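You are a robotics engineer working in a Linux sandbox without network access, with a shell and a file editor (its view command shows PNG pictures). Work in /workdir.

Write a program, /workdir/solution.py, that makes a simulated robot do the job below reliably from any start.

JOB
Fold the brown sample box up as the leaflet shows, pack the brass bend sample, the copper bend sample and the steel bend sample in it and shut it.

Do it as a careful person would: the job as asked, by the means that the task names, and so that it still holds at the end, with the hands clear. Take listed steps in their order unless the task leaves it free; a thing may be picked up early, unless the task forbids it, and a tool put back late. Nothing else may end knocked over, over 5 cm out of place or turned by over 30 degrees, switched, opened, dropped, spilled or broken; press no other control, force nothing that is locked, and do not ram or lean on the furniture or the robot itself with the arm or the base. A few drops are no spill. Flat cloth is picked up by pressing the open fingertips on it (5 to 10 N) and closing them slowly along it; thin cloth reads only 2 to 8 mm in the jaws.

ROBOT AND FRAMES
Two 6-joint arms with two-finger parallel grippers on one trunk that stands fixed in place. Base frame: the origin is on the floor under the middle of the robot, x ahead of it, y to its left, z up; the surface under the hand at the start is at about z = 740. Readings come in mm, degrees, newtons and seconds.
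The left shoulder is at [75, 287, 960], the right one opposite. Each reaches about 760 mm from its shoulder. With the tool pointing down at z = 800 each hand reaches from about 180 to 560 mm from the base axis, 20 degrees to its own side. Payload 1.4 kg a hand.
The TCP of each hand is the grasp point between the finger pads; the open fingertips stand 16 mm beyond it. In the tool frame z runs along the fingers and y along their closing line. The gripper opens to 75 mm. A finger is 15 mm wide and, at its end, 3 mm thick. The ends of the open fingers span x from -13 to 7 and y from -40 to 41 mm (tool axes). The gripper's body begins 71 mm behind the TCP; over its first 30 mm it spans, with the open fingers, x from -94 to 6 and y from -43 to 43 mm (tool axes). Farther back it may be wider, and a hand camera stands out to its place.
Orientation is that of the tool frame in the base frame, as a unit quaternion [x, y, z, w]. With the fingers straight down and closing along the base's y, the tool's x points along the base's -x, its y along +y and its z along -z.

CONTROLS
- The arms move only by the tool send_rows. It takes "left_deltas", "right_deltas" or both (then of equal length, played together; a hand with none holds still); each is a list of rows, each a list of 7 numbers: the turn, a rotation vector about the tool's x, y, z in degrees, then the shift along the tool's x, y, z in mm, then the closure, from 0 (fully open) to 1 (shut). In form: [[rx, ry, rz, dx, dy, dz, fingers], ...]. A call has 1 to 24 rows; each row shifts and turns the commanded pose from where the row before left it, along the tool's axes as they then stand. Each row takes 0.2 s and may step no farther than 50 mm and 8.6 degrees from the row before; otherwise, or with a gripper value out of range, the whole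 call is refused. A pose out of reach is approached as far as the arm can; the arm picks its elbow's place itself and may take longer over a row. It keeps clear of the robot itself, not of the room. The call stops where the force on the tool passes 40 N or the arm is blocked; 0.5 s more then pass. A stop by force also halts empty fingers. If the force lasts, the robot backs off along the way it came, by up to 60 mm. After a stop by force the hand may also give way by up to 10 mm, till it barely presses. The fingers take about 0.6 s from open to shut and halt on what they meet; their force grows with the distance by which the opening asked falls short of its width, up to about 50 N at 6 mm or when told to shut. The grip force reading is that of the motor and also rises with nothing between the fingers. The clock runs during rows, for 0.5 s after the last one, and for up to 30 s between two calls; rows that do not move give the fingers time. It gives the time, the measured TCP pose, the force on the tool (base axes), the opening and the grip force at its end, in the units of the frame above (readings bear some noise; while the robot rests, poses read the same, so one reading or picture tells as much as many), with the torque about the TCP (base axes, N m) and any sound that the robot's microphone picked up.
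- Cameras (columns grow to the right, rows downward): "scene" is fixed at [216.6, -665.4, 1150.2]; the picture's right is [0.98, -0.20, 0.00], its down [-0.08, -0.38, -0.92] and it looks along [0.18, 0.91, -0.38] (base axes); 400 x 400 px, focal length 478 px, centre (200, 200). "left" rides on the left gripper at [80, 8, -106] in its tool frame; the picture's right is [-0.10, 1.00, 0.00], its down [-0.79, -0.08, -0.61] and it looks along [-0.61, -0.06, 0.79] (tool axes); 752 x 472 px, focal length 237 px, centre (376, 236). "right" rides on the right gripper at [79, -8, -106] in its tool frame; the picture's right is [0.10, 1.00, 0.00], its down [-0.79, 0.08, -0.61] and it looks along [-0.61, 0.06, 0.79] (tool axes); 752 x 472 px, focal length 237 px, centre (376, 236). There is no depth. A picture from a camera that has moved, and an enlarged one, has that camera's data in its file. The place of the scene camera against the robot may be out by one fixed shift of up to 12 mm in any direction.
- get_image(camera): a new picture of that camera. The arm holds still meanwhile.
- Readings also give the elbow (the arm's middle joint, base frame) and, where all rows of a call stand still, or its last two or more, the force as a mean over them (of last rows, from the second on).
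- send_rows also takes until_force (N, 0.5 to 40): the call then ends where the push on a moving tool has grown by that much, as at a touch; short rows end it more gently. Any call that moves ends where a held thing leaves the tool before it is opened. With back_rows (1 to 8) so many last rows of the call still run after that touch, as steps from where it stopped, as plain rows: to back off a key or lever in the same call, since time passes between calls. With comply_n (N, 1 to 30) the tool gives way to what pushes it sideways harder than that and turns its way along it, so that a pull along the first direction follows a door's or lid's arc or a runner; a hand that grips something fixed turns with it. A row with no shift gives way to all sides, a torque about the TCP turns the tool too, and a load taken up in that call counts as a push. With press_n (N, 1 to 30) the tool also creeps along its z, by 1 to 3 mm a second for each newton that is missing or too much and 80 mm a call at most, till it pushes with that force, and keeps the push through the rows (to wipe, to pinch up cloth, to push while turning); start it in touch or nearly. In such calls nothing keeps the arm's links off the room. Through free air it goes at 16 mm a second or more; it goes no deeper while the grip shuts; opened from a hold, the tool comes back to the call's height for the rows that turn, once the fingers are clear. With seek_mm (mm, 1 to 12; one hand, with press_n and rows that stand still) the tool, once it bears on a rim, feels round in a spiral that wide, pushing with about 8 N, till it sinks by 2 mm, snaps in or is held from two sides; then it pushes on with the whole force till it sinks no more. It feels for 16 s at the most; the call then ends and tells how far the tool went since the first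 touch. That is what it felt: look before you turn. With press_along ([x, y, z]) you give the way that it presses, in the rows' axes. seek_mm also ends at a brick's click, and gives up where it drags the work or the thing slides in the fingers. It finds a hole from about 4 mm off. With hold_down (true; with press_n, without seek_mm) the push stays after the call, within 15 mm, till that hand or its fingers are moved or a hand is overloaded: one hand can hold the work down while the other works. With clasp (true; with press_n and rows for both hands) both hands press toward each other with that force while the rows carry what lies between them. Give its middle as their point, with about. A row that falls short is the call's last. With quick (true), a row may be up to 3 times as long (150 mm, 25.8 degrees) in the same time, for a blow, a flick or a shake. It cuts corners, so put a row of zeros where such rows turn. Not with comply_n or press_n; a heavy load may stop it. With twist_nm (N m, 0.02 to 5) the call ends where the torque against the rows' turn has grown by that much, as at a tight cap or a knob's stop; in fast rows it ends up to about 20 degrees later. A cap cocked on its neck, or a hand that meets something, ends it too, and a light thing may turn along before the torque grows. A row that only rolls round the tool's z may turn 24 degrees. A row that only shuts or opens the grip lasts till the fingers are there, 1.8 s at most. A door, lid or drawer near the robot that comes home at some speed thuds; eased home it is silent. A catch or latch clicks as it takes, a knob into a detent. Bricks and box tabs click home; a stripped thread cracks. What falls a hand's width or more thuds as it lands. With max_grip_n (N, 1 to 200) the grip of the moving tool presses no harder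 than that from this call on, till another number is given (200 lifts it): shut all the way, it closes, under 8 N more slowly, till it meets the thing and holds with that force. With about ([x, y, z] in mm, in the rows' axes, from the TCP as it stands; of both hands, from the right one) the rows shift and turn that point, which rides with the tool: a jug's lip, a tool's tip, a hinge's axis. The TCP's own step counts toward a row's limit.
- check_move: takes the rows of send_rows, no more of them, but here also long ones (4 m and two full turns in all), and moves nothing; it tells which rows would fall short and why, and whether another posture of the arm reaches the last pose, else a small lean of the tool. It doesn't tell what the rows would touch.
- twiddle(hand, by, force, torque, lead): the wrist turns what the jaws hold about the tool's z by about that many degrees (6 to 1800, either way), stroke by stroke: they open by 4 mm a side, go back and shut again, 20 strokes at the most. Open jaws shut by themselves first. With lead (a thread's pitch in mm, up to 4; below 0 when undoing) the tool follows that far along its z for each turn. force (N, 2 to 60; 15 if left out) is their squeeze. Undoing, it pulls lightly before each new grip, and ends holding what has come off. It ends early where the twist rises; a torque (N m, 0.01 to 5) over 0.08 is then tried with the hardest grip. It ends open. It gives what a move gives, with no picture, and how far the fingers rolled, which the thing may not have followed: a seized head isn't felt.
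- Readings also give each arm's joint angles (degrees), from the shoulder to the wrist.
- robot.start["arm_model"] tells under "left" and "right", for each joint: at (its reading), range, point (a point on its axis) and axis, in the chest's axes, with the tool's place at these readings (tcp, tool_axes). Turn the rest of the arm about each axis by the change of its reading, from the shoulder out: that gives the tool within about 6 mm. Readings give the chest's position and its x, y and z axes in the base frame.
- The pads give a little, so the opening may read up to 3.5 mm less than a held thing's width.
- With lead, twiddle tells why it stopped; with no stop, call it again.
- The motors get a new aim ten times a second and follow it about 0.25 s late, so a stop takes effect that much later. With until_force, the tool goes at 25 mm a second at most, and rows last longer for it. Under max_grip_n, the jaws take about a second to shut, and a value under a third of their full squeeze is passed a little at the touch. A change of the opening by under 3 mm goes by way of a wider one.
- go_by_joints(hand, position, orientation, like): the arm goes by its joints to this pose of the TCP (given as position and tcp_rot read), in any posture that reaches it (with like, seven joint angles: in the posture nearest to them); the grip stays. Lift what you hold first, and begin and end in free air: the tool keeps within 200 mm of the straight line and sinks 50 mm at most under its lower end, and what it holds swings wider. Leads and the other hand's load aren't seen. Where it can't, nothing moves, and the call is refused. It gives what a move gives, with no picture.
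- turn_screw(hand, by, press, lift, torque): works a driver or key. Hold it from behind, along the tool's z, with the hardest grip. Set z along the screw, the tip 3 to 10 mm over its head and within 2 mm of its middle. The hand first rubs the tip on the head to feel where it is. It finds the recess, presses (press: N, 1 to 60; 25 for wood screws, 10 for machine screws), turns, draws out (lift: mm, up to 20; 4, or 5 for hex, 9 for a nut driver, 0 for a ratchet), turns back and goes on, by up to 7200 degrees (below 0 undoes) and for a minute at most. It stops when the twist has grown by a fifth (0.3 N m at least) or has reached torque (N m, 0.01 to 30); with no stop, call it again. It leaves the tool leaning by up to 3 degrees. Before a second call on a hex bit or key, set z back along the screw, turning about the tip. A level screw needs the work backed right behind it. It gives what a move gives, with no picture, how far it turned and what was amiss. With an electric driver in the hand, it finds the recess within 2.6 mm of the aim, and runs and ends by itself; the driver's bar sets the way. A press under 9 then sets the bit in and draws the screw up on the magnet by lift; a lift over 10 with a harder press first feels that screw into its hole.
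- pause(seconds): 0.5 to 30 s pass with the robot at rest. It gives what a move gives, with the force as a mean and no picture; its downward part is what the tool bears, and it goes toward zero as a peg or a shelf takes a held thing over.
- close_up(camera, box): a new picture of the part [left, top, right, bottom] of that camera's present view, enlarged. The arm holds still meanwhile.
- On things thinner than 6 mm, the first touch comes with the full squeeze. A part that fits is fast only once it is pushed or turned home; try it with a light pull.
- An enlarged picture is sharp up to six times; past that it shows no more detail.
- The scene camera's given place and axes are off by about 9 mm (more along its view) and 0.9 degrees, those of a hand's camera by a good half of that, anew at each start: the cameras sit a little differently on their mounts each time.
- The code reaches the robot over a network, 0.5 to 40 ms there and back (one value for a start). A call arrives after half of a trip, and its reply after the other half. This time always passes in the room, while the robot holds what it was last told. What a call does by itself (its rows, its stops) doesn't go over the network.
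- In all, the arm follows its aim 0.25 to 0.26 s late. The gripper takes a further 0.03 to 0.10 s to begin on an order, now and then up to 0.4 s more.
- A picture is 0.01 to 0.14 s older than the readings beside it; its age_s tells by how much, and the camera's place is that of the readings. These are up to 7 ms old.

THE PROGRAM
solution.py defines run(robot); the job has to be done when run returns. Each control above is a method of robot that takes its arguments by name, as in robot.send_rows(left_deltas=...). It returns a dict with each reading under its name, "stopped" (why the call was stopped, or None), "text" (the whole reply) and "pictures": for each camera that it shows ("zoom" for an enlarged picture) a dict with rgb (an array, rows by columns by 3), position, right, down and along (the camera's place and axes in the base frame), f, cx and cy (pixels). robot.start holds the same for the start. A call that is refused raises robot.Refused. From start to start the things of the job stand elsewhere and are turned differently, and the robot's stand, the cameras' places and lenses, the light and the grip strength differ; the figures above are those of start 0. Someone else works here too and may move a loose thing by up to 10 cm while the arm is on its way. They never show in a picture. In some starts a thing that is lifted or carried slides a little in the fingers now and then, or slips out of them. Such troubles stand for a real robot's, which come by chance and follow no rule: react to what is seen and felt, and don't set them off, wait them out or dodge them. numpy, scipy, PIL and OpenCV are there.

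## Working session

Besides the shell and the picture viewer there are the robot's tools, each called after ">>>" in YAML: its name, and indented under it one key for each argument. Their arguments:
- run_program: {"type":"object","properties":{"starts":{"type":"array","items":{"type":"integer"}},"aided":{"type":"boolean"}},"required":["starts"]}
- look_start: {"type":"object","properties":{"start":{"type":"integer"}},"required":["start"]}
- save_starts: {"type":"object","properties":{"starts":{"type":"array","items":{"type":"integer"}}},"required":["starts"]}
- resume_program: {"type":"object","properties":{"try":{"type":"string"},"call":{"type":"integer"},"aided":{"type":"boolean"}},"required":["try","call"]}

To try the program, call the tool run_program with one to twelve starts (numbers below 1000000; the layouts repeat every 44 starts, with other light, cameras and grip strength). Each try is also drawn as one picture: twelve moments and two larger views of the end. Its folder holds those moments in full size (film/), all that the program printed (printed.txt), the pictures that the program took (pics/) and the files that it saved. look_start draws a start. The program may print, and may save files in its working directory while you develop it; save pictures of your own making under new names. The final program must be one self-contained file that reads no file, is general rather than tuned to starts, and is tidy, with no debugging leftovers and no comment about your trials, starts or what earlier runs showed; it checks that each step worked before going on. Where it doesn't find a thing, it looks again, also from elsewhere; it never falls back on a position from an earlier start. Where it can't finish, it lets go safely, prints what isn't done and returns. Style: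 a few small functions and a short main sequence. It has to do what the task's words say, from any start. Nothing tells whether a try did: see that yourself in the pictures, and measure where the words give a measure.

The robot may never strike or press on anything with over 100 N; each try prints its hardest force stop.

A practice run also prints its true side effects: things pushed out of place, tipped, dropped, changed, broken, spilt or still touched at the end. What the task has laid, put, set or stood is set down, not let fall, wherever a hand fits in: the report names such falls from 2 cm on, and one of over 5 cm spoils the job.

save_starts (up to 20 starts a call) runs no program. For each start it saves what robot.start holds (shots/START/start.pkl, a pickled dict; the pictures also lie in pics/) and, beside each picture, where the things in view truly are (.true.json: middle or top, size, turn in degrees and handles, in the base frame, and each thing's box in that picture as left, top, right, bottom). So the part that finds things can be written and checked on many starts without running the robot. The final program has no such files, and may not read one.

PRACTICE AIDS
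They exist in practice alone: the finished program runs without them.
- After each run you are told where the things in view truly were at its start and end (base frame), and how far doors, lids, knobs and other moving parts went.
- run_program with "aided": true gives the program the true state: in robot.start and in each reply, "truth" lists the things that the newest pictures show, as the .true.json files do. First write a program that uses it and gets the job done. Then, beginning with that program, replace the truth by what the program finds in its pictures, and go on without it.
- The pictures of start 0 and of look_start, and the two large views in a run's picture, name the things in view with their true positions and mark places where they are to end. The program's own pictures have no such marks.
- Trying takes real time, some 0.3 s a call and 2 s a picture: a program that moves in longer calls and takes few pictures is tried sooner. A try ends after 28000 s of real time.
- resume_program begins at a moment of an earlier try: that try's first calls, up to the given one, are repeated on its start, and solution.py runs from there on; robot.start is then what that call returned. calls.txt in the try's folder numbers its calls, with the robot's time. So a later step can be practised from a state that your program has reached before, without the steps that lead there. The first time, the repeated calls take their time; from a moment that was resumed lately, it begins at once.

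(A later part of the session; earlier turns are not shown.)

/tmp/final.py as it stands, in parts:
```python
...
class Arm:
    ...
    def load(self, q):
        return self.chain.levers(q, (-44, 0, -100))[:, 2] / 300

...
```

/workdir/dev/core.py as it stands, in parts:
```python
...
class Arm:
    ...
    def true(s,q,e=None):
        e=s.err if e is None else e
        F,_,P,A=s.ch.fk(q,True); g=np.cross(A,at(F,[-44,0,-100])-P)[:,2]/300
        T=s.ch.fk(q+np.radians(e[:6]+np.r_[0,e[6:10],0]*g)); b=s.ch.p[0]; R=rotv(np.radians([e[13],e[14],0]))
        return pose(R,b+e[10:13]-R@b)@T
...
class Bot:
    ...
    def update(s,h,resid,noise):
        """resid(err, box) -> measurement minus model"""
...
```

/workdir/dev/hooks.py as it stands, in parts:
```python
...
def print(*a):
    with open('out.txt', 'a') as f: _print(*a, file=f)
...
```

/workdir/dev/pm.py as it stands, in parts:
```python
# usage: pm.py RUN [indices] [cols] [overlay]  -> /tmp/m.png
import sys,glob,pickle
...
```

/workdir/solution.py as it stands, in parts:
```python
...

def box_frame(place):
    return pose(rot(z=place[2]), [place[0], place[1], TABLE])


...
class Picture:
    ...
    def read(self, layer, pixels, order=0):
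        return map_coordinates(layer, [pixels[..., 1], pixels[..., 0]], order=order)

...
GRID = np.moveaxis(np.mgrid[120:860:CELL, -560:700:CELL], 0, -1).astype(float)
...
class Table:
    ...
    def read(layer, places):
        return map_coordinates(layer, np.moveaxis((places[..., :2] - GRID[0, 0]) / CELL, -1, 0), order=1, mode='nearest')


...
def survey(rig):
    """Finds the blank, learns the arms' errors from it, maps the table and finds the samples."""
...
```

```bash
cd /workdir; cat dev/mock2.py; ls shots | tr '\n' ' '; ls shots/24
```

```text
import sys,pickle,json,numpy as np,os
os.chdir('/tmp')
G={}; exec(open('/workdir/solution.py').read(),G); globals().update({k:v for k,v in G.items() if not k.startswith('__')})
print=G['_print']; s=sys.argv[1]; st=pickle.load(open(f'/workdir/shots/{s}/start.pkl','rb'))
SPH=np.load('/workdir/dev/spheres.npy'); WORST={}
def watch(m):
    import traceback
    fn='>'.join([f.name for f in traceback.extract_stack() if f.name not in('<module>','run','guarded','job','call','send','play','fly','go','slide','feel','_drag','_rake','_find_sample','send_rows','watch','land','press','lift')])
    a=at(m.T['left'],SPH[:,:3]); b=at(m.T['right'],SPH[:,:3]*(1,-1,1))
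    vals={'arms':(np.linalg.norm(a[:,None]-b,axis=2)-SPH[:,3][:,None]-SPH[:,3]).min()}
    for h,sg in(('left',1),('right',-1)):
        c=at(m.T[h],(80,8*sg,-106)); t=at(m.T[h],[(0,y*(m.r[h+'_finger_gap']/2+3),16) for y in(1,-1)])
        vals['body '+h]=min(max(c[0]-197,c[2]-872),max(t[:,0].min()-175,t[:,2].min()-855))
        q=np.array(m.r[h+'_joint angles'])[JOINTS]; lim=np.degrees(m.ch[h].limits); g=np.minimum(q-lim[:,0],lim[:,1]-q); g[2]=min(g[2],167-q[2]); vals['J%d '%(g.argmin()+1)+h]=g.min()*3
    for k,v in vals.items():
        if v<20: WORST[fn+' '+k]=min(WORST.get(fn+' '+k,99),round(v/(3 if k[0]=='J' else 1)))
class M:
    Refused=Exception
    def __init__(s): s.start=st; s.r={k:(v if k!='text' else '') for k,v in st.items() if k in('stopped','clock','text') or k.startswith(('left_','right_'))}; s.ch={h:Chain(st['arm_model'][h],vec(0,0,960)) for h in('left','right')}; s.T={h:pose(Rotation.from_quat(st[h+'_tcp_rot']).as_matrix(),st[h+'_position']) for h in s.ch}
    def check_move(s,**k): return dict(text='ok')
    def send_rows(s,**k):
        for n in range(max(len(v) for a,v in k.items() if 'deltas' in a)):
          watch(s)
          for h in s.ch:
            for row in k.get(h+'_deltas',[])[n:n+1]:
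                s.T[h]=s.T[h]@pose(rotv(np.radians(row[:3])),row[3:6]); a=np.array(s.r[h+'_joint angles'],float)
                q,e=s.ch[h].inverse(s.T[h],np.radians(a[JOINTS])); a[JOINTS]=np.degrees(q); s.r[h+'_joint angles']=a
                s.r[h+'_position']=s.T[h][:3,3]; s.r[h+'_tcp_rot']=Rotation.from_matrix(s.T[h][:3,:3]).as_quat(); s.r[h+'_finger_gap']=75*(1-row[6]); s.r[h+'_gripper_force']=5
        s.r['clock']+=.5+.2*max(len(v) for n,v in k.items() if 'deltas' in n); return dict(s.r)
    def pause(s,seconds): return dict(s.r)
def look(rig,arm,goal=None,ranges=None):
    if goal is not None: rig.fly(arm,goal,hold=2)
    for n,(a,m,b) in (ranges or {}).items():
      if 'front ear' in n: pass
      elif isinstance(n,tuple): [rig.expect(k,90,1) for k in n]
      else: rig.expect(n,m if n=="back wall" or m>=64 else m if ' ear' in n or n=='front wall' or m<3 or m==89 else min(m*1.4+5,55 if n=="tuck" else 73 if 'side' in n else 92),1)
    return 1
_grip=G['grip_front']
def grip_front(rig):
    try: _grip(rig)
    except Trouble as e:
        if 'not in' not in str(e): raise
G['grip_front']=grip_front
G['look']=look; G['dark_fold']=lambda rig,e,p,n: rig.angle(n)
_lock=G['lock_front']
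G['lock_front']=lambda rig,arm:(_lock(rig,arm),G['rock'](rig,arm,10,2800),True)[-1]
TR={}
import glob
for f in glob.glob(f'/workdir/shots/{s}/pics/*.true.json'): TR.update({t['name']:t for t in json.load(open(f))['things']})
POS={n:np.r_[TR[n+' bend sample']['centre'][:2],TR[n+' bend sample']['yaw']] for n in SAMPLES}; SEEN={}
def sight(rig,arm,goal):
    arm.opening,arm.point=75,TIP; rig.go(arm,goal,hold=2); P=Picture(st['pictures'][arm.name]); return P,arm.view(rig.state[arm.slots],arm.chain.inverse(axes_pose(np.eye(3),0*TIP) if 0 else pose(Rotation.from_quat(st[arm.name+'_tcp_rot']).as_matrix(),st[arm.name+'_position']),np.radians(np.array(st[arm.name+'_joint angles'])[JOINTS]))[0])
G['sight']=sight
G['spot_sample']=lambda n,S,al: POS[n] if al.mean()>.3 else np.r_[GRID[al].mean(0),0]
G['sample_pose']=lambda n,P,V,g: np.r_[g[:2],POS[n][2]] if np.allclose(g[:2],POS[n][:2],atol=15) else np.r_[g[:2],60]
_take=G['take']
def take(rig,n,g): _take(rig,n,g); m.r['right_finger_gap']=rig.right.gap=30; return True
_put=G['put']
def put(rig,g,h): _put(rig,g,h); return True
G['take'],G['put']=take,put
def _ti(t,rig,S): t.top=np.minimum(GRID[...,1]+{'10':105,'17':-0+200,'18':250}.get(s,330),GRID[...,0]-{'18':335}.get(s,200)); t.free={'17':495,'11':540}.get(s,650)-GRID[...,0]
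Table.__init__=_ti; G['ckpt']=lambda *a:None; G['note2']=lambda *a:None
for n in('fit_fingertips','peek'): G[n]=lambda *a,**k:None
Rig.picture=Rig.settle=lambda *a,**k:None
G['rep']=G['note']=lambda *a,**k:None
_begin=G['begin']
def begin(robot,*a):
    rig=_begin(robot,*a)
    for h in(rig.left,rig.right):
        m.T[h.name]=h.ordered.copy(); q=np.zeros(7); q[JOINTS]=np.degrees(h.q); m.r[h.name+'_joint angles']=q; m.ch[h.name]=h.chain
        m.r[h.name+'_position']=h.reading[:3,3]; m.r[h.name+'_tcp_rot']=Rotation.from_matrix(h.reading[:3,:3]).as_quat(); m.r[h.name+'_finger_gap']=h.gap
    return rig
G['begin']=begin
m=M()
if len(sys.argv)>2: exec(open(sys.argv[2]).read())
else: run(m); print('time',m.r['clock']); [print(k,v) for k,v in WORST.items()]
0 1 10 11 12 13 14 15 16 17 18 19 2 22 24 27 29 3 4 5 6 68 7 71 8 9 pics
start.pkl
```

```bash
cd /workdir; python3 - <<'E'
import glob,json,pickle,numpy as np
for s in list(range(0,34))+[68,71]:
    TR={}
    for f in glob.glob(f'shots/{s}/pics/*.true.json'): TR.update({t['name']:t for t in json.load(open(f))['things']})
    if not TR:
        g=glob.glob(f'runs/*_start{s}/log.pkl')
        if g:
            d=pickle.load(open(sorted(g)[-1],'rb')); TR={t['name']:t for t in d['start'].get('truth') or []}
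    if not TR: print(s); continue
    b=TR.get('brown sample box')
    print(s, np.round(b['centre'][:2]).astype(int), round(b['yaw']), [ (n[:5],*np.round(t['centre'][:2]).astype(int).tolist()) for n,t in TR.items() if 'brown' not in n])
E
```

```text
0 [385  96] 28 [('brass', 384, -112), ('coppe', 543, -40), ('steel', 458, -156)]
1 [368 141] -18 [('brass', 394, -108), ('coppe', 444, -214), ('steel', 549, -111)]
2 [380 -23] 35 [('brass', 658, -166), ('coppe', 608, -285), ('steel', 381, -221)]
3 [336  87] 22 [('brass', 468, -285), ('coppe', 278, -209), ('steel', 255, -308)]
4 [285  48] -21 [('brass', 369, -170), ('coppe', 345, -264), ('steel', 470, -199)]
5 [444  33] 13 [('brass', 360, -202), ('coppe', 257, -78), ('steel', 597, -170)]
6 [404 216] -6 [('brass', 473, -89), ('coppe', 298, -146), ('steel', 482, -206)]
7 [449 138] 22 [('brass', 455, -259), ('coppe', 550, -139), ('steel', 442, -149)]
8 [378 143] -9 [('brass', 462, -121), ('coppe', 438, -255), ('steel', 293, -233)]
9 [310 189] -2 [('brass', 350, -127), ('coppe', 329, -218), ('steel', 446, -138)]
10 [415 276] -7 [('brass', 592, 27), ('coppe', 459, -43), ('steel', 627, -51)]
11 [323  50] -12 [('brass', 385, -201), ('coppe', 308, -187), ('steel', 476, -133)]
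12 [489 232] 7 [('brass', 513, -93), ('coppe', 425, -90), ('steel', 662, -54)]
13 [410 108] -9 [('brass', 328, -221), ('coppe', 410, -242), ('steel', 470, -155)]
14 [314 127] -2 [('brass', 486, -174), ('coppe', 374, -186), ('steel', 502, -55)]
15 [447   9] -4 [('brass', 391, -248), ('coppe', 396, -131), ('steel', 257, -196)]
16 [503 272] 12 [('brass', 364, 7), ('coppe', 494, -77), ('steel', 399, -71)]
17 [286 229] -9 [('brass', 438, -103), ('coppe', 211, -69), ('steel', 340, -74)]
18 [521 148] 11 [('brass', 419, -74), ('coppe', 507, -75), ('steel', 727, -99)]
19 [422 109] 60 [('brass', 483, -129), ('coppe', 587, -200), ('steel', 398, -204)]
20 [340 142] 8 [('brass', 454, -63), ('coppe', 419, -132), ('steel', 588, -89)]
21 [477  49] -3 [('brass', 336, -80), ('coppe', 352, -203), ('steel', 500, -190)]
22 [323  74] -26 [('brass', 359, -253), ('coppe', 258, -253), ('steel', 341, -173)]
23 [341 -20] 9 [('brass', 333, -184), ('coppe', 585, -88), ('steel', 486, -199)]
24 [449 292] 145 [('brass', 389, -120), ('coppe', 549, -80), ('steel', 630, 70)]
25 [467 234] -12 [('brass', 576, 14), ('coppe', 421, -39), ('steel', 570, -67)]
26 [398 234] 15 [('brass', 280, -148), ('coppe', 584, -212), ('steel', 510, -103)]
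27 [470 243] 176 [('brass', 311, 24), ('coppe', 319, -187), ('steel', 396, -127)]
28 [406  95] 3 [('brass', 276, -175), ('coppe', 364, -228), ('steel', 460, -228)]
29 [381  55] -8 [('brass', 320, -195), ('coppe', 475, -207), ('steel', 280, -133)]
30 [486 232] 5 [('brass', 361, 79), ('coppe', 527, -14), ('steel', 426, -34)]
31 [492  61] 9 [('brass', 369, -223), ('coppe', 342, -107), ('steel', 643, -210)]
32 [405  55] -1 [('brass', 263, -92), ('coppe', 553, -207), ('steel', 350, -123)]
33 [470 172] 29 [('brass', 331, -97), ('coppe', 440, -204), ('steel', 532, -55)]
68 [449 291] 145 [('brass', 389, -120), ('coppe', 549, -80), ('steel', 630, 70)]
71 [470 243] 176 [('brass', 311, 24), ('coppe', 319, -187), ('steel', 396, -127)]
```

View /workdir/shots/24/pics/000_scene.png

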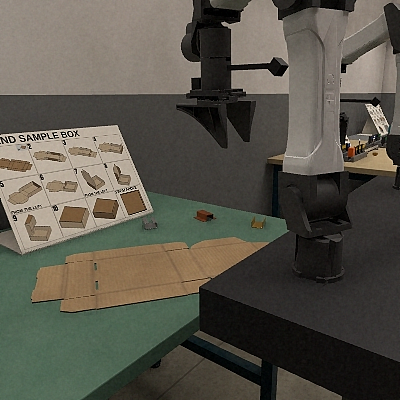

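```bash
cd /workdir; ls shots/24/ shots/24/pics shots/pics | head -30; grep -h drag runs/07[5678]_start*/out.txt | cut -c1-140 | head -70
```

```text
shots/24/:
pics
start.pkl

shots/24/pics:
000_left.json
000_left.png
000_left.true.json
000_right.json
000_right.png
000_right.true.json
000_scene.json
000_scene.png
000_scene.true.json
191 drag [390.  96.  28.] > [398. 145.   0.] = [410. 149.   3.] [405. 148.   4.]
384 drag [420. 148.  -1.] > [396. 140.   0.] = [397. 141.  -2.] [391. 142.  -2.]
125 drag [366. 142. -18.] > [398. 145.   0.] = [383. 144.  -7.] [385. 142.  -7.]
290 drag [385. 137.  -5.] > [398. 145.   6.] = [393. 147.   2.] [395. 145.   2.]
152 drag [321.  45. -12.] > [370. 165.   0.] = [367. 160.  -1.] [370. 164.  -1.]
381 drag [368. 155.   2.] > [398. 145.   6.] = [393. 144.   6.] [396. 149.   7.]
479 drag [399. 145.   2.] > [392. 150.   4.] = [390. 149.   1.] [395. 154.   1.]
164 drag [440.  11.  -4.] > [398. 145.   0.] = [401. 141.   2.] [407. 137.   2.]
143 drag [514. 149.  11.] > [398. 175.   0.] = [385. 183.   5.] [394. 182.   6.]
174 drag [385. 183.   5.] > [398. 175.   0.] = [407. 172.   0.] [415. 168.   0.]
429 drag [408. 164.  -3.] > [400. 140.   0.] = [392. 134.   2.] [400. 132.   2.]
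601 drag [382. 137.  11.] > [400. 140.   0.] = [400. 140.  -3.] [ 209.   54. -165.]
   at 617 roll_front:1546>roll_over:1513>arrange:1042>drag:1864>drag:949>riding:930 [249. 138.   0.] 
   at 626 roll_front:1546>roll_over:1513>arrange:1042>drag:1864>drag:949>riding:930 [249. 138.   0.] 
125 drag [373. -24.  35.] > [398. 145.   0.] = [401. 137.   8.] [409. 137.   8.]
362 drag [418. 140.   0.] > [396. 140.   0.] = [389. 145.  -1.] [397. 147.   0.]
92 drag [329.  90.  22.] > [394. 145.   0.] = [402. 151.   2.] [409. 147.   2.]
289 drag [409. 142.  -0.] > [396. 140.   2.] = [394. 141.  -1.] [400. 140.  -1.]
151 drag [279.  49. -21.] > [398. 145.   0.] = [390. 147.  -7.] [396. 145.  -7.]
358 drag [398. 135. -11.] > [396. 140.   0.] = [398. 143.  -1.] [405. 141.  -1.]
91 drag [440.  37.  13.] > [398. 145.   0.] = [412. 138.   3.] [416. 133.   3.]
145 drag [413. 134.   3.] > [398. 145.   0.] = [405. 149.  -1.] [409. 143.  -1.]
   at 357 fold_front_ears:1366>arrange:1042>drag:1864>drag:950>slide:916 [415. 142.  -4.] NS=72 NFE=-1 NBE=-1 FBE=-1
120 drag [397. 216.  -6.] > [398. 145.   0.] = [390. 145.   0.] [396. 143.   0.]
248 drag [383. 143.   4.] > [398. 145.   6.] = [402. 146.   5.] [410. 146.   5.]
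119 drag [377. 145.  -9.] > [398. 145.   0.] = [386. 145.  -4.] [387. 142.  -4.]
276 drag [382. 140.   1.] > [398. 145.   6.] = [388. 145.   4.] [389. 143.   4.]
129 drag [365. 144. -18.] > [398. 145.   0.] = [383. 145.  -7.] [385. 141.  -7.]
330 drag [382. 142.  -3.] > [398. 145.   6.] = [387. 145.   1.] [389. 142.   1.]
155 drag [319.  45. -12.] > [366. 145.   0.] = [364. 142.  -1.] [368. 146.  -1.]
364 drag [370. 139.   0.] > [398. 145.   6.] = [385. 146.   4.] [388. 153.   5.]
379 drag [385. 146.   4.] > [398. 145.   6.] = [400. 144.   5.] [404. 151.   5.]
491 drag [405. 144.   2.] > [397. 150.   5.] = [396. 149.   6.] [398. 155.   6.]
160 drag [440.  12.  -4.] > [398. 145.   0.] = [401. 141.   2.] [407. 137.   2.]
182 drag [499. 274.  13.] > [398. 145.   0.] = [401. 160.   8.] [404. 159.   8.]
277 drag [421. 165.  10.] > [398. 145.   0.] = [387. 158.   1.] [392. 155.   1.]
386 drag [381. 153.   6.] > [398. 145.   6.] = [395. 147.   6.] [399. 145.   6.]
485 drag [416. 145.  -5.] > [401. 150.   1.] = [392. 150.   2.] [396. 147.   1.]
149 drag [514. 146.  11.] > [398. 145.   0.] = [381. 155.   4.] [389. 155.   4.]
178 drag [381. 155.   4.] > [398. 145.   0.] = [406. 142.  -1.] [414. 141.   0.]
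453 drag [425. 133. -13.] > [401. 150.   1.] = [398. 150.  -0.] [405. 149.   0.]
633 drag [388. 152.   6.] > [401. 150.   1.] = [400. 150.  -2.] [ 241.  138. -168.]
140 drag [373. -24.  35.] > [398. 145.   0.] = [399. 139.   7.] [407. 139.   8.]
382 drag [416. 137.  -2.] > [401. 150.   1.] = [391. 153.  -2.] [398. 155.  -2.]
92 drag [329.  90.  22.] > [394. 145.   0.] = [403. 151.   2.] [410. 147.   2.]
299 drag [411. 140.   0.] > [397. 150.   1.] = [393. 150.  -0.] [399. 149.   0.]
128 drag [278.  49. -21.] > [398. 145.   0.] = [387. 146.  -8.] [394. 143.  -8.]
271 drag [385. 140.  -5.] > [398. 145.   6.] = [394. 148.   4.] [400. 146.   4.]
94 drag [440.  35.  13.] > [398. 145.   0.] = [411. 136.   3.] [416. 132.   3.]
208 drag [414. 134.   3.] > [398. 145.   0.] = [396. 147.   2.] [401. 144.   2.]
126 drag [396. 216.  -6.] > [398. 145.   0.] = [392. 146.   1.] [399. 143.   1.]
340 drag [401. 140.  -6.] > [401. 150.   1.] = [402. 151.   1.] [409. 149.   1.]
123 drag [377. 145.  -9.] > [398. 145.   0.] = [385. 146.  -4.] [387. 143.  -4.]
280 drag [385. 143.  -0.] > [398. 145.   6.] = [390. 146.   4.] [392. 144.   3.]
218 drag [307. 186.  -3.] > [398. 145.   0.] = [400. 146.   1.] [404. 149.   2.]
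465 drag [413. 143.  -3.] > [401. 150.   1.] = [399. 148.   1.] [402. 153.   1.]
118 drag [420. 277.  -8.] > [398. 145.   0.] = [413. 168.  -8.] [411. 167.  -8.]
151 drag [413. 168.  -8.] > [398. 145.   0.] = [392. 144.  -3.] [388. 141.  -3.]
275 drag [382. 134.   5.] > [398. 145.   6.] = [400. 146.   6.] [397. 146.   7.]
351 drag [413. 143.  -1.] > [398. 145.   6.] = [394. 144.   3.] [390. 143.   3.]
468 drag [406. 135.  -6.] > [401. 150.   1.] = [401. 147.  -1.] [397. 147.   0.]
657 drag [410. 142.  -1.] > [401. 150.   1.] = [404. 147.  -1.] [402. 147.   0.]
147 drag [497. 236.   8.] > [398. 145.   0.] = [413. 160.   4.] [404. 156.   4.]
179 drag [413. 160.   4.] > [398. 145.   0.] = [405. 146.  -0.] [397. 140.  -1.]
129 drag [401. 107. -10.] > [398. 145.   0.] = [398. 144.   0.] [408. 143.   1.]
370 drag [413. 134.  -6.] > [401. 150.   1.] = [401. 149.   1.] [410. 149.   2.]
142 drag [314. 131.  -1.] > [398. 145.   0.] = [392. 143.   3.] [394. 139.   2.]
186 drag [499. 274.  13.] > [398. 145.   0.] = [402. 160.   8.] [404. 159.   8.]
465 drag [412. 169.  -0.] > [401. 150.   1.] = [398. 152.  -1.] [401. 151.  -1.]
153 drag [514. 147.  11.] > [402. 145.   2.] = [394. 153.   5.] [403. 153.   6.]ls: cannot access 'shots/pics': No such file or directory
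```

```bash
cd /workdir; cat > /tmp/tb.py <<'E'
import glob,pickle,numpy as np,cv2
G={}; exec(open('/workdir/solution.py').read(),G); GRID=G['GRID']
ims=[]
for s in range(34):
    g=sorted(glob.glob(f'runs/07[5678]_start{s}/survey.ck'))
    if not g: continue
    d,arms,calls,truth,start=pickle.load(open(g[-1],'rb')); top,free=d['table']['top'],d['table']['free']
    T=GRID[top>0]; O=GRID[(free<0)]
    row=top[:,(200+560)//4]>0
    print(s,'edge',GRID[row,0,0].min(),'y',T[:,1].min(),T[:,1].max(),'obst x',O[:,0].min() if len(O) else None,'y',(O[:,1].min(),O[:,1].max()) if len(O) else None, d['state'][54:57].round())
    im=np.zeros(top.shape+(3,),np.uint8); im[top>0]=(80,140,80); im[free<0]=(255,255,255)
    B=G['box_frame'](d['state'][54:57])
    for p in G['at'](B,G['RIM'][::2]): cv2.circle(im,(int((p[1]+560)/4),int((p[0]-120)/4)),0,(60,120,220))
    for p in d['samples'].values(): cv2.circle(im,(int((p[1]+560)/4),int((p[0]-120)/4)),4,(0,255,255))
    im=np.ascontiguousarray(im[::-1,::-1]); cv2.putText(im,str(s),(3,15),0,.5,(0,255,255)); ims.append(np.pad(im,((1,1),(1,1),(0,0)),constant_values=90))
while len(ims)%5: ims.append(ims[0]*0)
cv2.imwrite('/tmp/m.png',np.vstack([np.hstack(ims[i:i+5]) for i in range(0,len(ims),5)]))
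E
python3 /tmp/tb.py
```

```text
0 edge 196.0 y -268.0 696.0 obst x 424.0 y (np.float64(-560.0), np.float64(-268.0)) [0. 0. 0.]
1 edge 192.0 y -272.0 696.0 obst x 424.0 y (np.float64(-560.0), np.float64(-264.0)) [365. 144. -18.]
2 edge 232.0 y -368.0 696.0 obst x 424.0 y (np.float64(20.0), np.float64(656.0)) [373. -24.  35.]
3 edge 192.0 y -368.0 696.0 obst x 448.0 y (np.float64(-16.0), np.float64(656.0)) [329.  89.  22.]
4 edge 136.0 y -320.0 696.0 obst x 604.0 y (np.float64(-244.0), np.float64(696.0)) [278.  49. -21.]
5 edge 184.0 y -320.0 696.0 obst x 596.0 y (np.float64(-48.0), np.float64(508.0)) [440.  35.  13.]
6 edge 232.0 y -320.0 696.0 obst x 588.0 y (np.float64(56.0), np.float64(696.0)) [396. 216.  -6.]
8 edge 240.0 y -316.0 696.0 obst x 424.0 y (np.float64(-560.0), np.float64(-316.0)) [377. 145.  -9.]
9 edge 192.0 y -324.0 696.0 obst x 452.0 y (np.float64(-108.0), np.float64(696.0)) [308. 186.  -3.]
10 edge 248.0 y -180.0 696.0 obst x 644.0 y (np.float64(188.0), np.float64(676.0)) [420. 277.  -8.]
11 edge 184.0 y -332.0 696.0 obst x 512.0 y (np.float64(64.0), np.float64(696.0)) [319.  45. -12.]
12 edge 244.0 y -212.0 696.0 obst x 668.0 y (np.float64(48.0), np.float64(680.0)) [497. 236.   8.]
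13 edge 132.0 y -320.0 696.0 obst x 556.0 y (np.float64(-84.0), np.float64(620.0)) [401. 107. -10.]
14 edge 140.0 y -320.0 696.0 obst x 584.0 y (np.float64(-76.0), np.float64(620.0)) [314. 131.  -1.]
15 edge 184.0 y -320.0 696.0 obst x 424.0 y (np.float64(-560.0), np.float64(-316.0)) [440.  12.  -4.]
16 edge 276.0 y -224.0 696.0 obst x 716.0 y (np.float64(64.0), np.float64(624.0)) [499. 274.  13.]
18 edge 324.0 y -220.0 696.0 obst x 660.0 y (np.float64(-4.0), np.float64(680.0)) [514. 147.  11.]
19 edge 228.0 y -316.0 696.0 obst x 424.0 y (np.float64(40.0), np.float64(696.0)) [410. 116.  60.]
20 edge 184.0 y -224.0 696.0 obst x 608.0 y (np.float64(-24.0), np.float64(624.0)) [331. 147.   8.]
21 edge 236.0 y -272.0 696.0 obst x 624.0 y (np.float64(-52.0), np.float64(680.0)) [473.  50.  -3.]
22 edge 136.0 y -324.0 696.0 obst x 484.0 y (np.float64(-208.0), np.float64(612.0)) [313.  71. -26.]
23 edge 184.0 y -320.0 696.0 obst x 444.0 y (np.float64(-248.0), np.float64(696.0)) [341. -22.   9.]
25 edge 284.0 y -228.0 696.0 obst x 672.0 y (np.float64(24.0), np.float64(680.0)) [464. 232. -12.]
26 edge 188.0 y -320.0 696.0 obst x 444.0 y (np.float64(-92.0), np.float64(696.0)) [394. 233.  15.]
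28 edge 136.0 y -320.0 696.0 obst x 528.0 y (np.float64(-68.0), np.float64(680.0)) [397.  96.   3.]
29 edge 188.0 y -316.0 696.0 obst x 444.0 y (np.float64(-236.0), np.float64(696.0)) [383.  58.  -7.]
30 edge 284.0 y -224.0 696.0 obst x 652.0 y (np.float64(-28.0), np.float64(680.0)) [485. 234.   5.]
31 edge 280.0 y -320.0 696.0 obst x 460.0 y (np.float64(-152.0), np.float64(696.0)) [483.  61.   9.]
32 edge 192.0 y -272.0 696.0 obst x 544.0 y (np.float64(-52.0), np.float64(624.0)) [404.  54.  -1.]
33 edge 236.0 y -268.0 696.0 obst x 660.0 y (np.float64(20.0), np.float64(632.0)) [471. 175.  30.]
```

View /tmp/m.png

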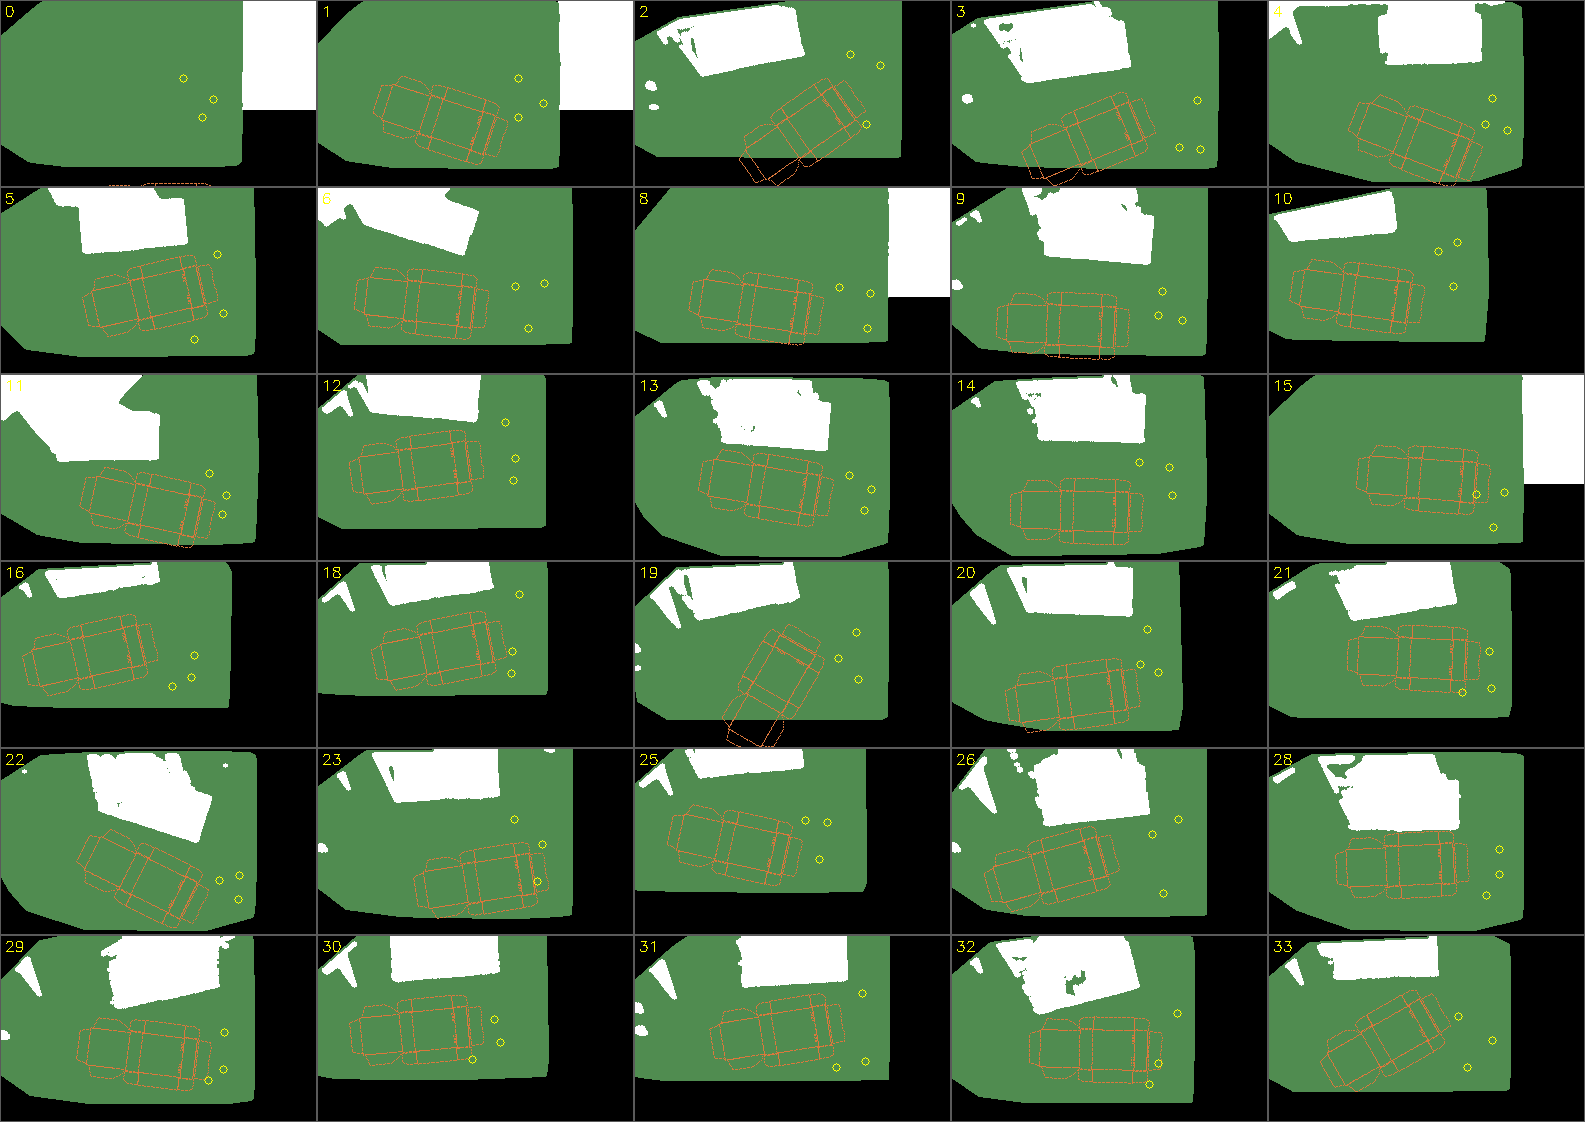

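```bash
cd /workdir; grep -n -E "stood|over|flat|eased|roll_front|at [0-9]|look|up r" runs/078_start29/out.txt | cut -c1-210 | head -40; cat > /tmp/off.py <<'E'
import glob,pickle,numpy as np
for f in sorted(glob.glob('runs/07[78]_start*/log.pkl')):
    L=pickle.load(open(f,'rb'))['log']; out=[]
    for e in L:
        a=e['arms']['right']
        if e['kind']=='send_rows' and abs(a['opening']-48)<.01 and abs(a['push'][2]+13)<.01: out.append((round(e['r']['clock']), e['r']['stopped'] and e['r']['stopped'][:25], np.round(np.linalg.norm(e['r']['right_ft_force'])), np.round(np.array(e['r']['right_position'])-a['goal'][:3,3]), np.round(a['goal'][:3,3])))
    print(f[5:16],out[:3])
E
python3 /tmp/off.py | sed 's/array//g; s/np.float64//g' | cut -c1-250
```

```text
12:266 over l 53,28,29 F-5,-0,-6 g75/0 FS=138 FFE=-5 FBE=-5
15:332 over l -45,22,29 F7,0,-9 g75/0 NS=139 NFE=-8 NBE=-8
18:362 stood l 50,64,1 F-1,-1,-14 g42/0 FS=80
23:407 stood l -52,65,1 F3,2,-16 g43/0 NS=81
31:466 up r 1,-156,64 F0,2,4 g75/0 FW=24 WT=13 IW=21
32:468 up r 1,-104,97 F3,4,-1 g75/0 FW=62
33:481 up r -26,-88,78 F2,4,-2 g54/0 NFE=87 FFE=87 FW=84 WT=9 IW=15
34:484 stood l -53,62,1 F4,0,-16 g31/12 NS=92 NFE=90
35:486 over r -27,-71,71 F1,5,-6 g54/0 FFE=96 FW=90 WT=19 IW=27
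36:487 over r -26,-66,63 F2,4,-9 g54/2 FS=76 FFE=104 WT=40 IW=30
37:488 over r -25,-64,57 F4,7,-15 g54/3 FS=80 FFE=110 WT=52
38:503 stood l 52,63,2 F-2,0,-13 g34/0 NS=86 FS=88 NFE=96 WT=69 IW=27
40:roll_front: stopped in row 9 (right hand): the arm was blocked (hand on something outside); the commanded pose is now the measured one
41:   at 506 roll_front:1618>roll_over:1604>tip_front:1530 [411. 153.  -4.] NS=88 FS=92 NFE=89 FFE=90 FW=88 WT=77 IW=71
42:  look left (55, 57) [ 6.7  6.4 -0. ] [403.5 147.   -4.8]
43:  look left (71, 37) [ 20.9 -24.6  -0.2] [391.8 179.3  -4.9]
44:  look left (28, 32) [-3.1  0.5 -0. ] [394.8 178.8  -4.8]
45:  look left (33, 27) [-3.7 41.3  0. ] [391.5 135.9  -5.6]
46:  look left (46, 38) [-3.9 -2.4 -0. ] [395.8 181.3  -4.8]
47:549 up r -29,-89,75 F1,3,-1 g54/0 NS=72 FS=74 NFE=83 FFE=84 FW=56 WT=42 IW=36
48:552 stood l -53,57,1 F2,1,-16 g30/12 NS=92 NFE=89
49:554 over r -32,-72,66 F1,2,-4 g54/1 FFE=87 FW=64 WT=50 IW=43
50:555 over r -31,-62,62 F2,2,-7 g55/3 FFE=101 FW=74
51:556 over r -28,-57,56 F2,-1,-11 g55/4 FS=77 FFE=113 FW=81
52:572 stood l 50,63,2 F-3,1,-11 g33/10 NS=82 FS=92 FFE=90 WT=45 IW=59
54:roll_front: stopped in row 9 (right hand): the arm was blocked (hand on something outside); the commanded pose is now the measured one
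55:   at 575 roll_front:1618>roll_over:1604>tip_front:1530 [391. 147.  -5.] NS=88 FW=87 WT=70 IW=78
56:  look left (42, 83) [ 6.   4.7 -0. ] [384.7 142.7  -4.9]
57:  look left (67, 37) [ 19.9 -26.4  -0.2] [373.3 175.1  -5.2]
58:roll_front: the left hand cannot reach
59:   at 592 roll_front:1618>roll_over:1585>look_at_flap:1256>leaned:431 [373. 175.  -5.] NS=72 FS=74 NFE=83 FFE=84 FW=52 WT=41 IW=42
077_start10 [(783, None, (12.0), ([-8., 16.,  4.]), ([379.,  57., 782.])), (788, None, (9.0), ([-16.,   8.,  -9.]), ([379.,  62., 779.]))]
077_start12 [(542, None, (7.0), ([-15., -15., -19.]), ([381.,  57., 782.]))]
077_start13 [(533, None, (8.0), ([-4.,  6., -8.]), ([369.,  62., 782.]))]
077_start14 [(493, None, (12.0), ([ 2., -3., -8.]), ([364.,  59., 782.])), (499, None, (11.0), ([ -8.,  -7., -17.]), ([364.,  64., 779.]))]
077_start16 [(633, None, (7.0), ([  0.,  -8., -14.]), ([360.,  68., 782.]))]
077_start18 []
077_start19 [(565, None, (8.0), ([ 1.,  5., -5.]), ([376.,  60., 782.]))]
077_start2/ [(521, None, (15.0), ([-0.,  8.,  4.]), ([381.,  53., 782.])), (527, None, (11.0), ([-7.,  2., -9.]), ([381.,  58., 779.]))]
077_start20 [(555, None, (9.0), ([-3.,  4., -8.]), ([369.,  62., 782.]))]
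077_start21 [(600, None, (8.0), ([-7.,  2., -6.]), ([365.,  59., 782.]))]
077_start3/ [(479, None, (8.0), ([-9.,  5., -7.]), ([368.,  60., 782.]))]
077_start9/ [(489, None, (7.0), ([-11.,   5.,  -8.]), ([374.,  49., 782.]))]
078_start22 [(528, None, (7.0), ([-0.,  2., -8.]), ([361.,  59., 782.]))]
078_start23 [(562, None, (7.0), ([ -1., -12., -17.]), ([362.,  62., 782.]))]
078_start24 []
078_start25 [(641, None, (7.0), ([-9., 11., -6.]), ([366.,  58., 782.]))]
078_start26 [(507, None, (7.0), ([-4.,  2., -7.]), ([383.,  49., 782.]))]
078_start27 []
078_start28 [(474, None, (8.0), ([-5., 12.,  3.]), ([379.,  48., 782.]))]
078_start29 [(506, 'stopped in row 9 (right h', (4.0), ([  2., -11., -21.]), ([375.,  66., 782.])), (575, 'stopped in row 9 (right h', (1.0), ([  1.,  -9., -20.]), ([354.,  60., 782.]))]
078_start30 [(579, None, (7.0), ([-8.,  1., -9.]), ([383.,  51., 782.]))]
078_start31 [(567, None, (8.0), ([-1.,  4., -5.]), ([378.,  52., 782.]))]
078_start32 [(540, None, (7.0), ([ -7.,  -0., -12.]), ([374.,  56., 782.]))]
078_start33 [(581, None, (8.0), ([ -5., -10., -16.]), ([365.,  65., 782.]))]
```

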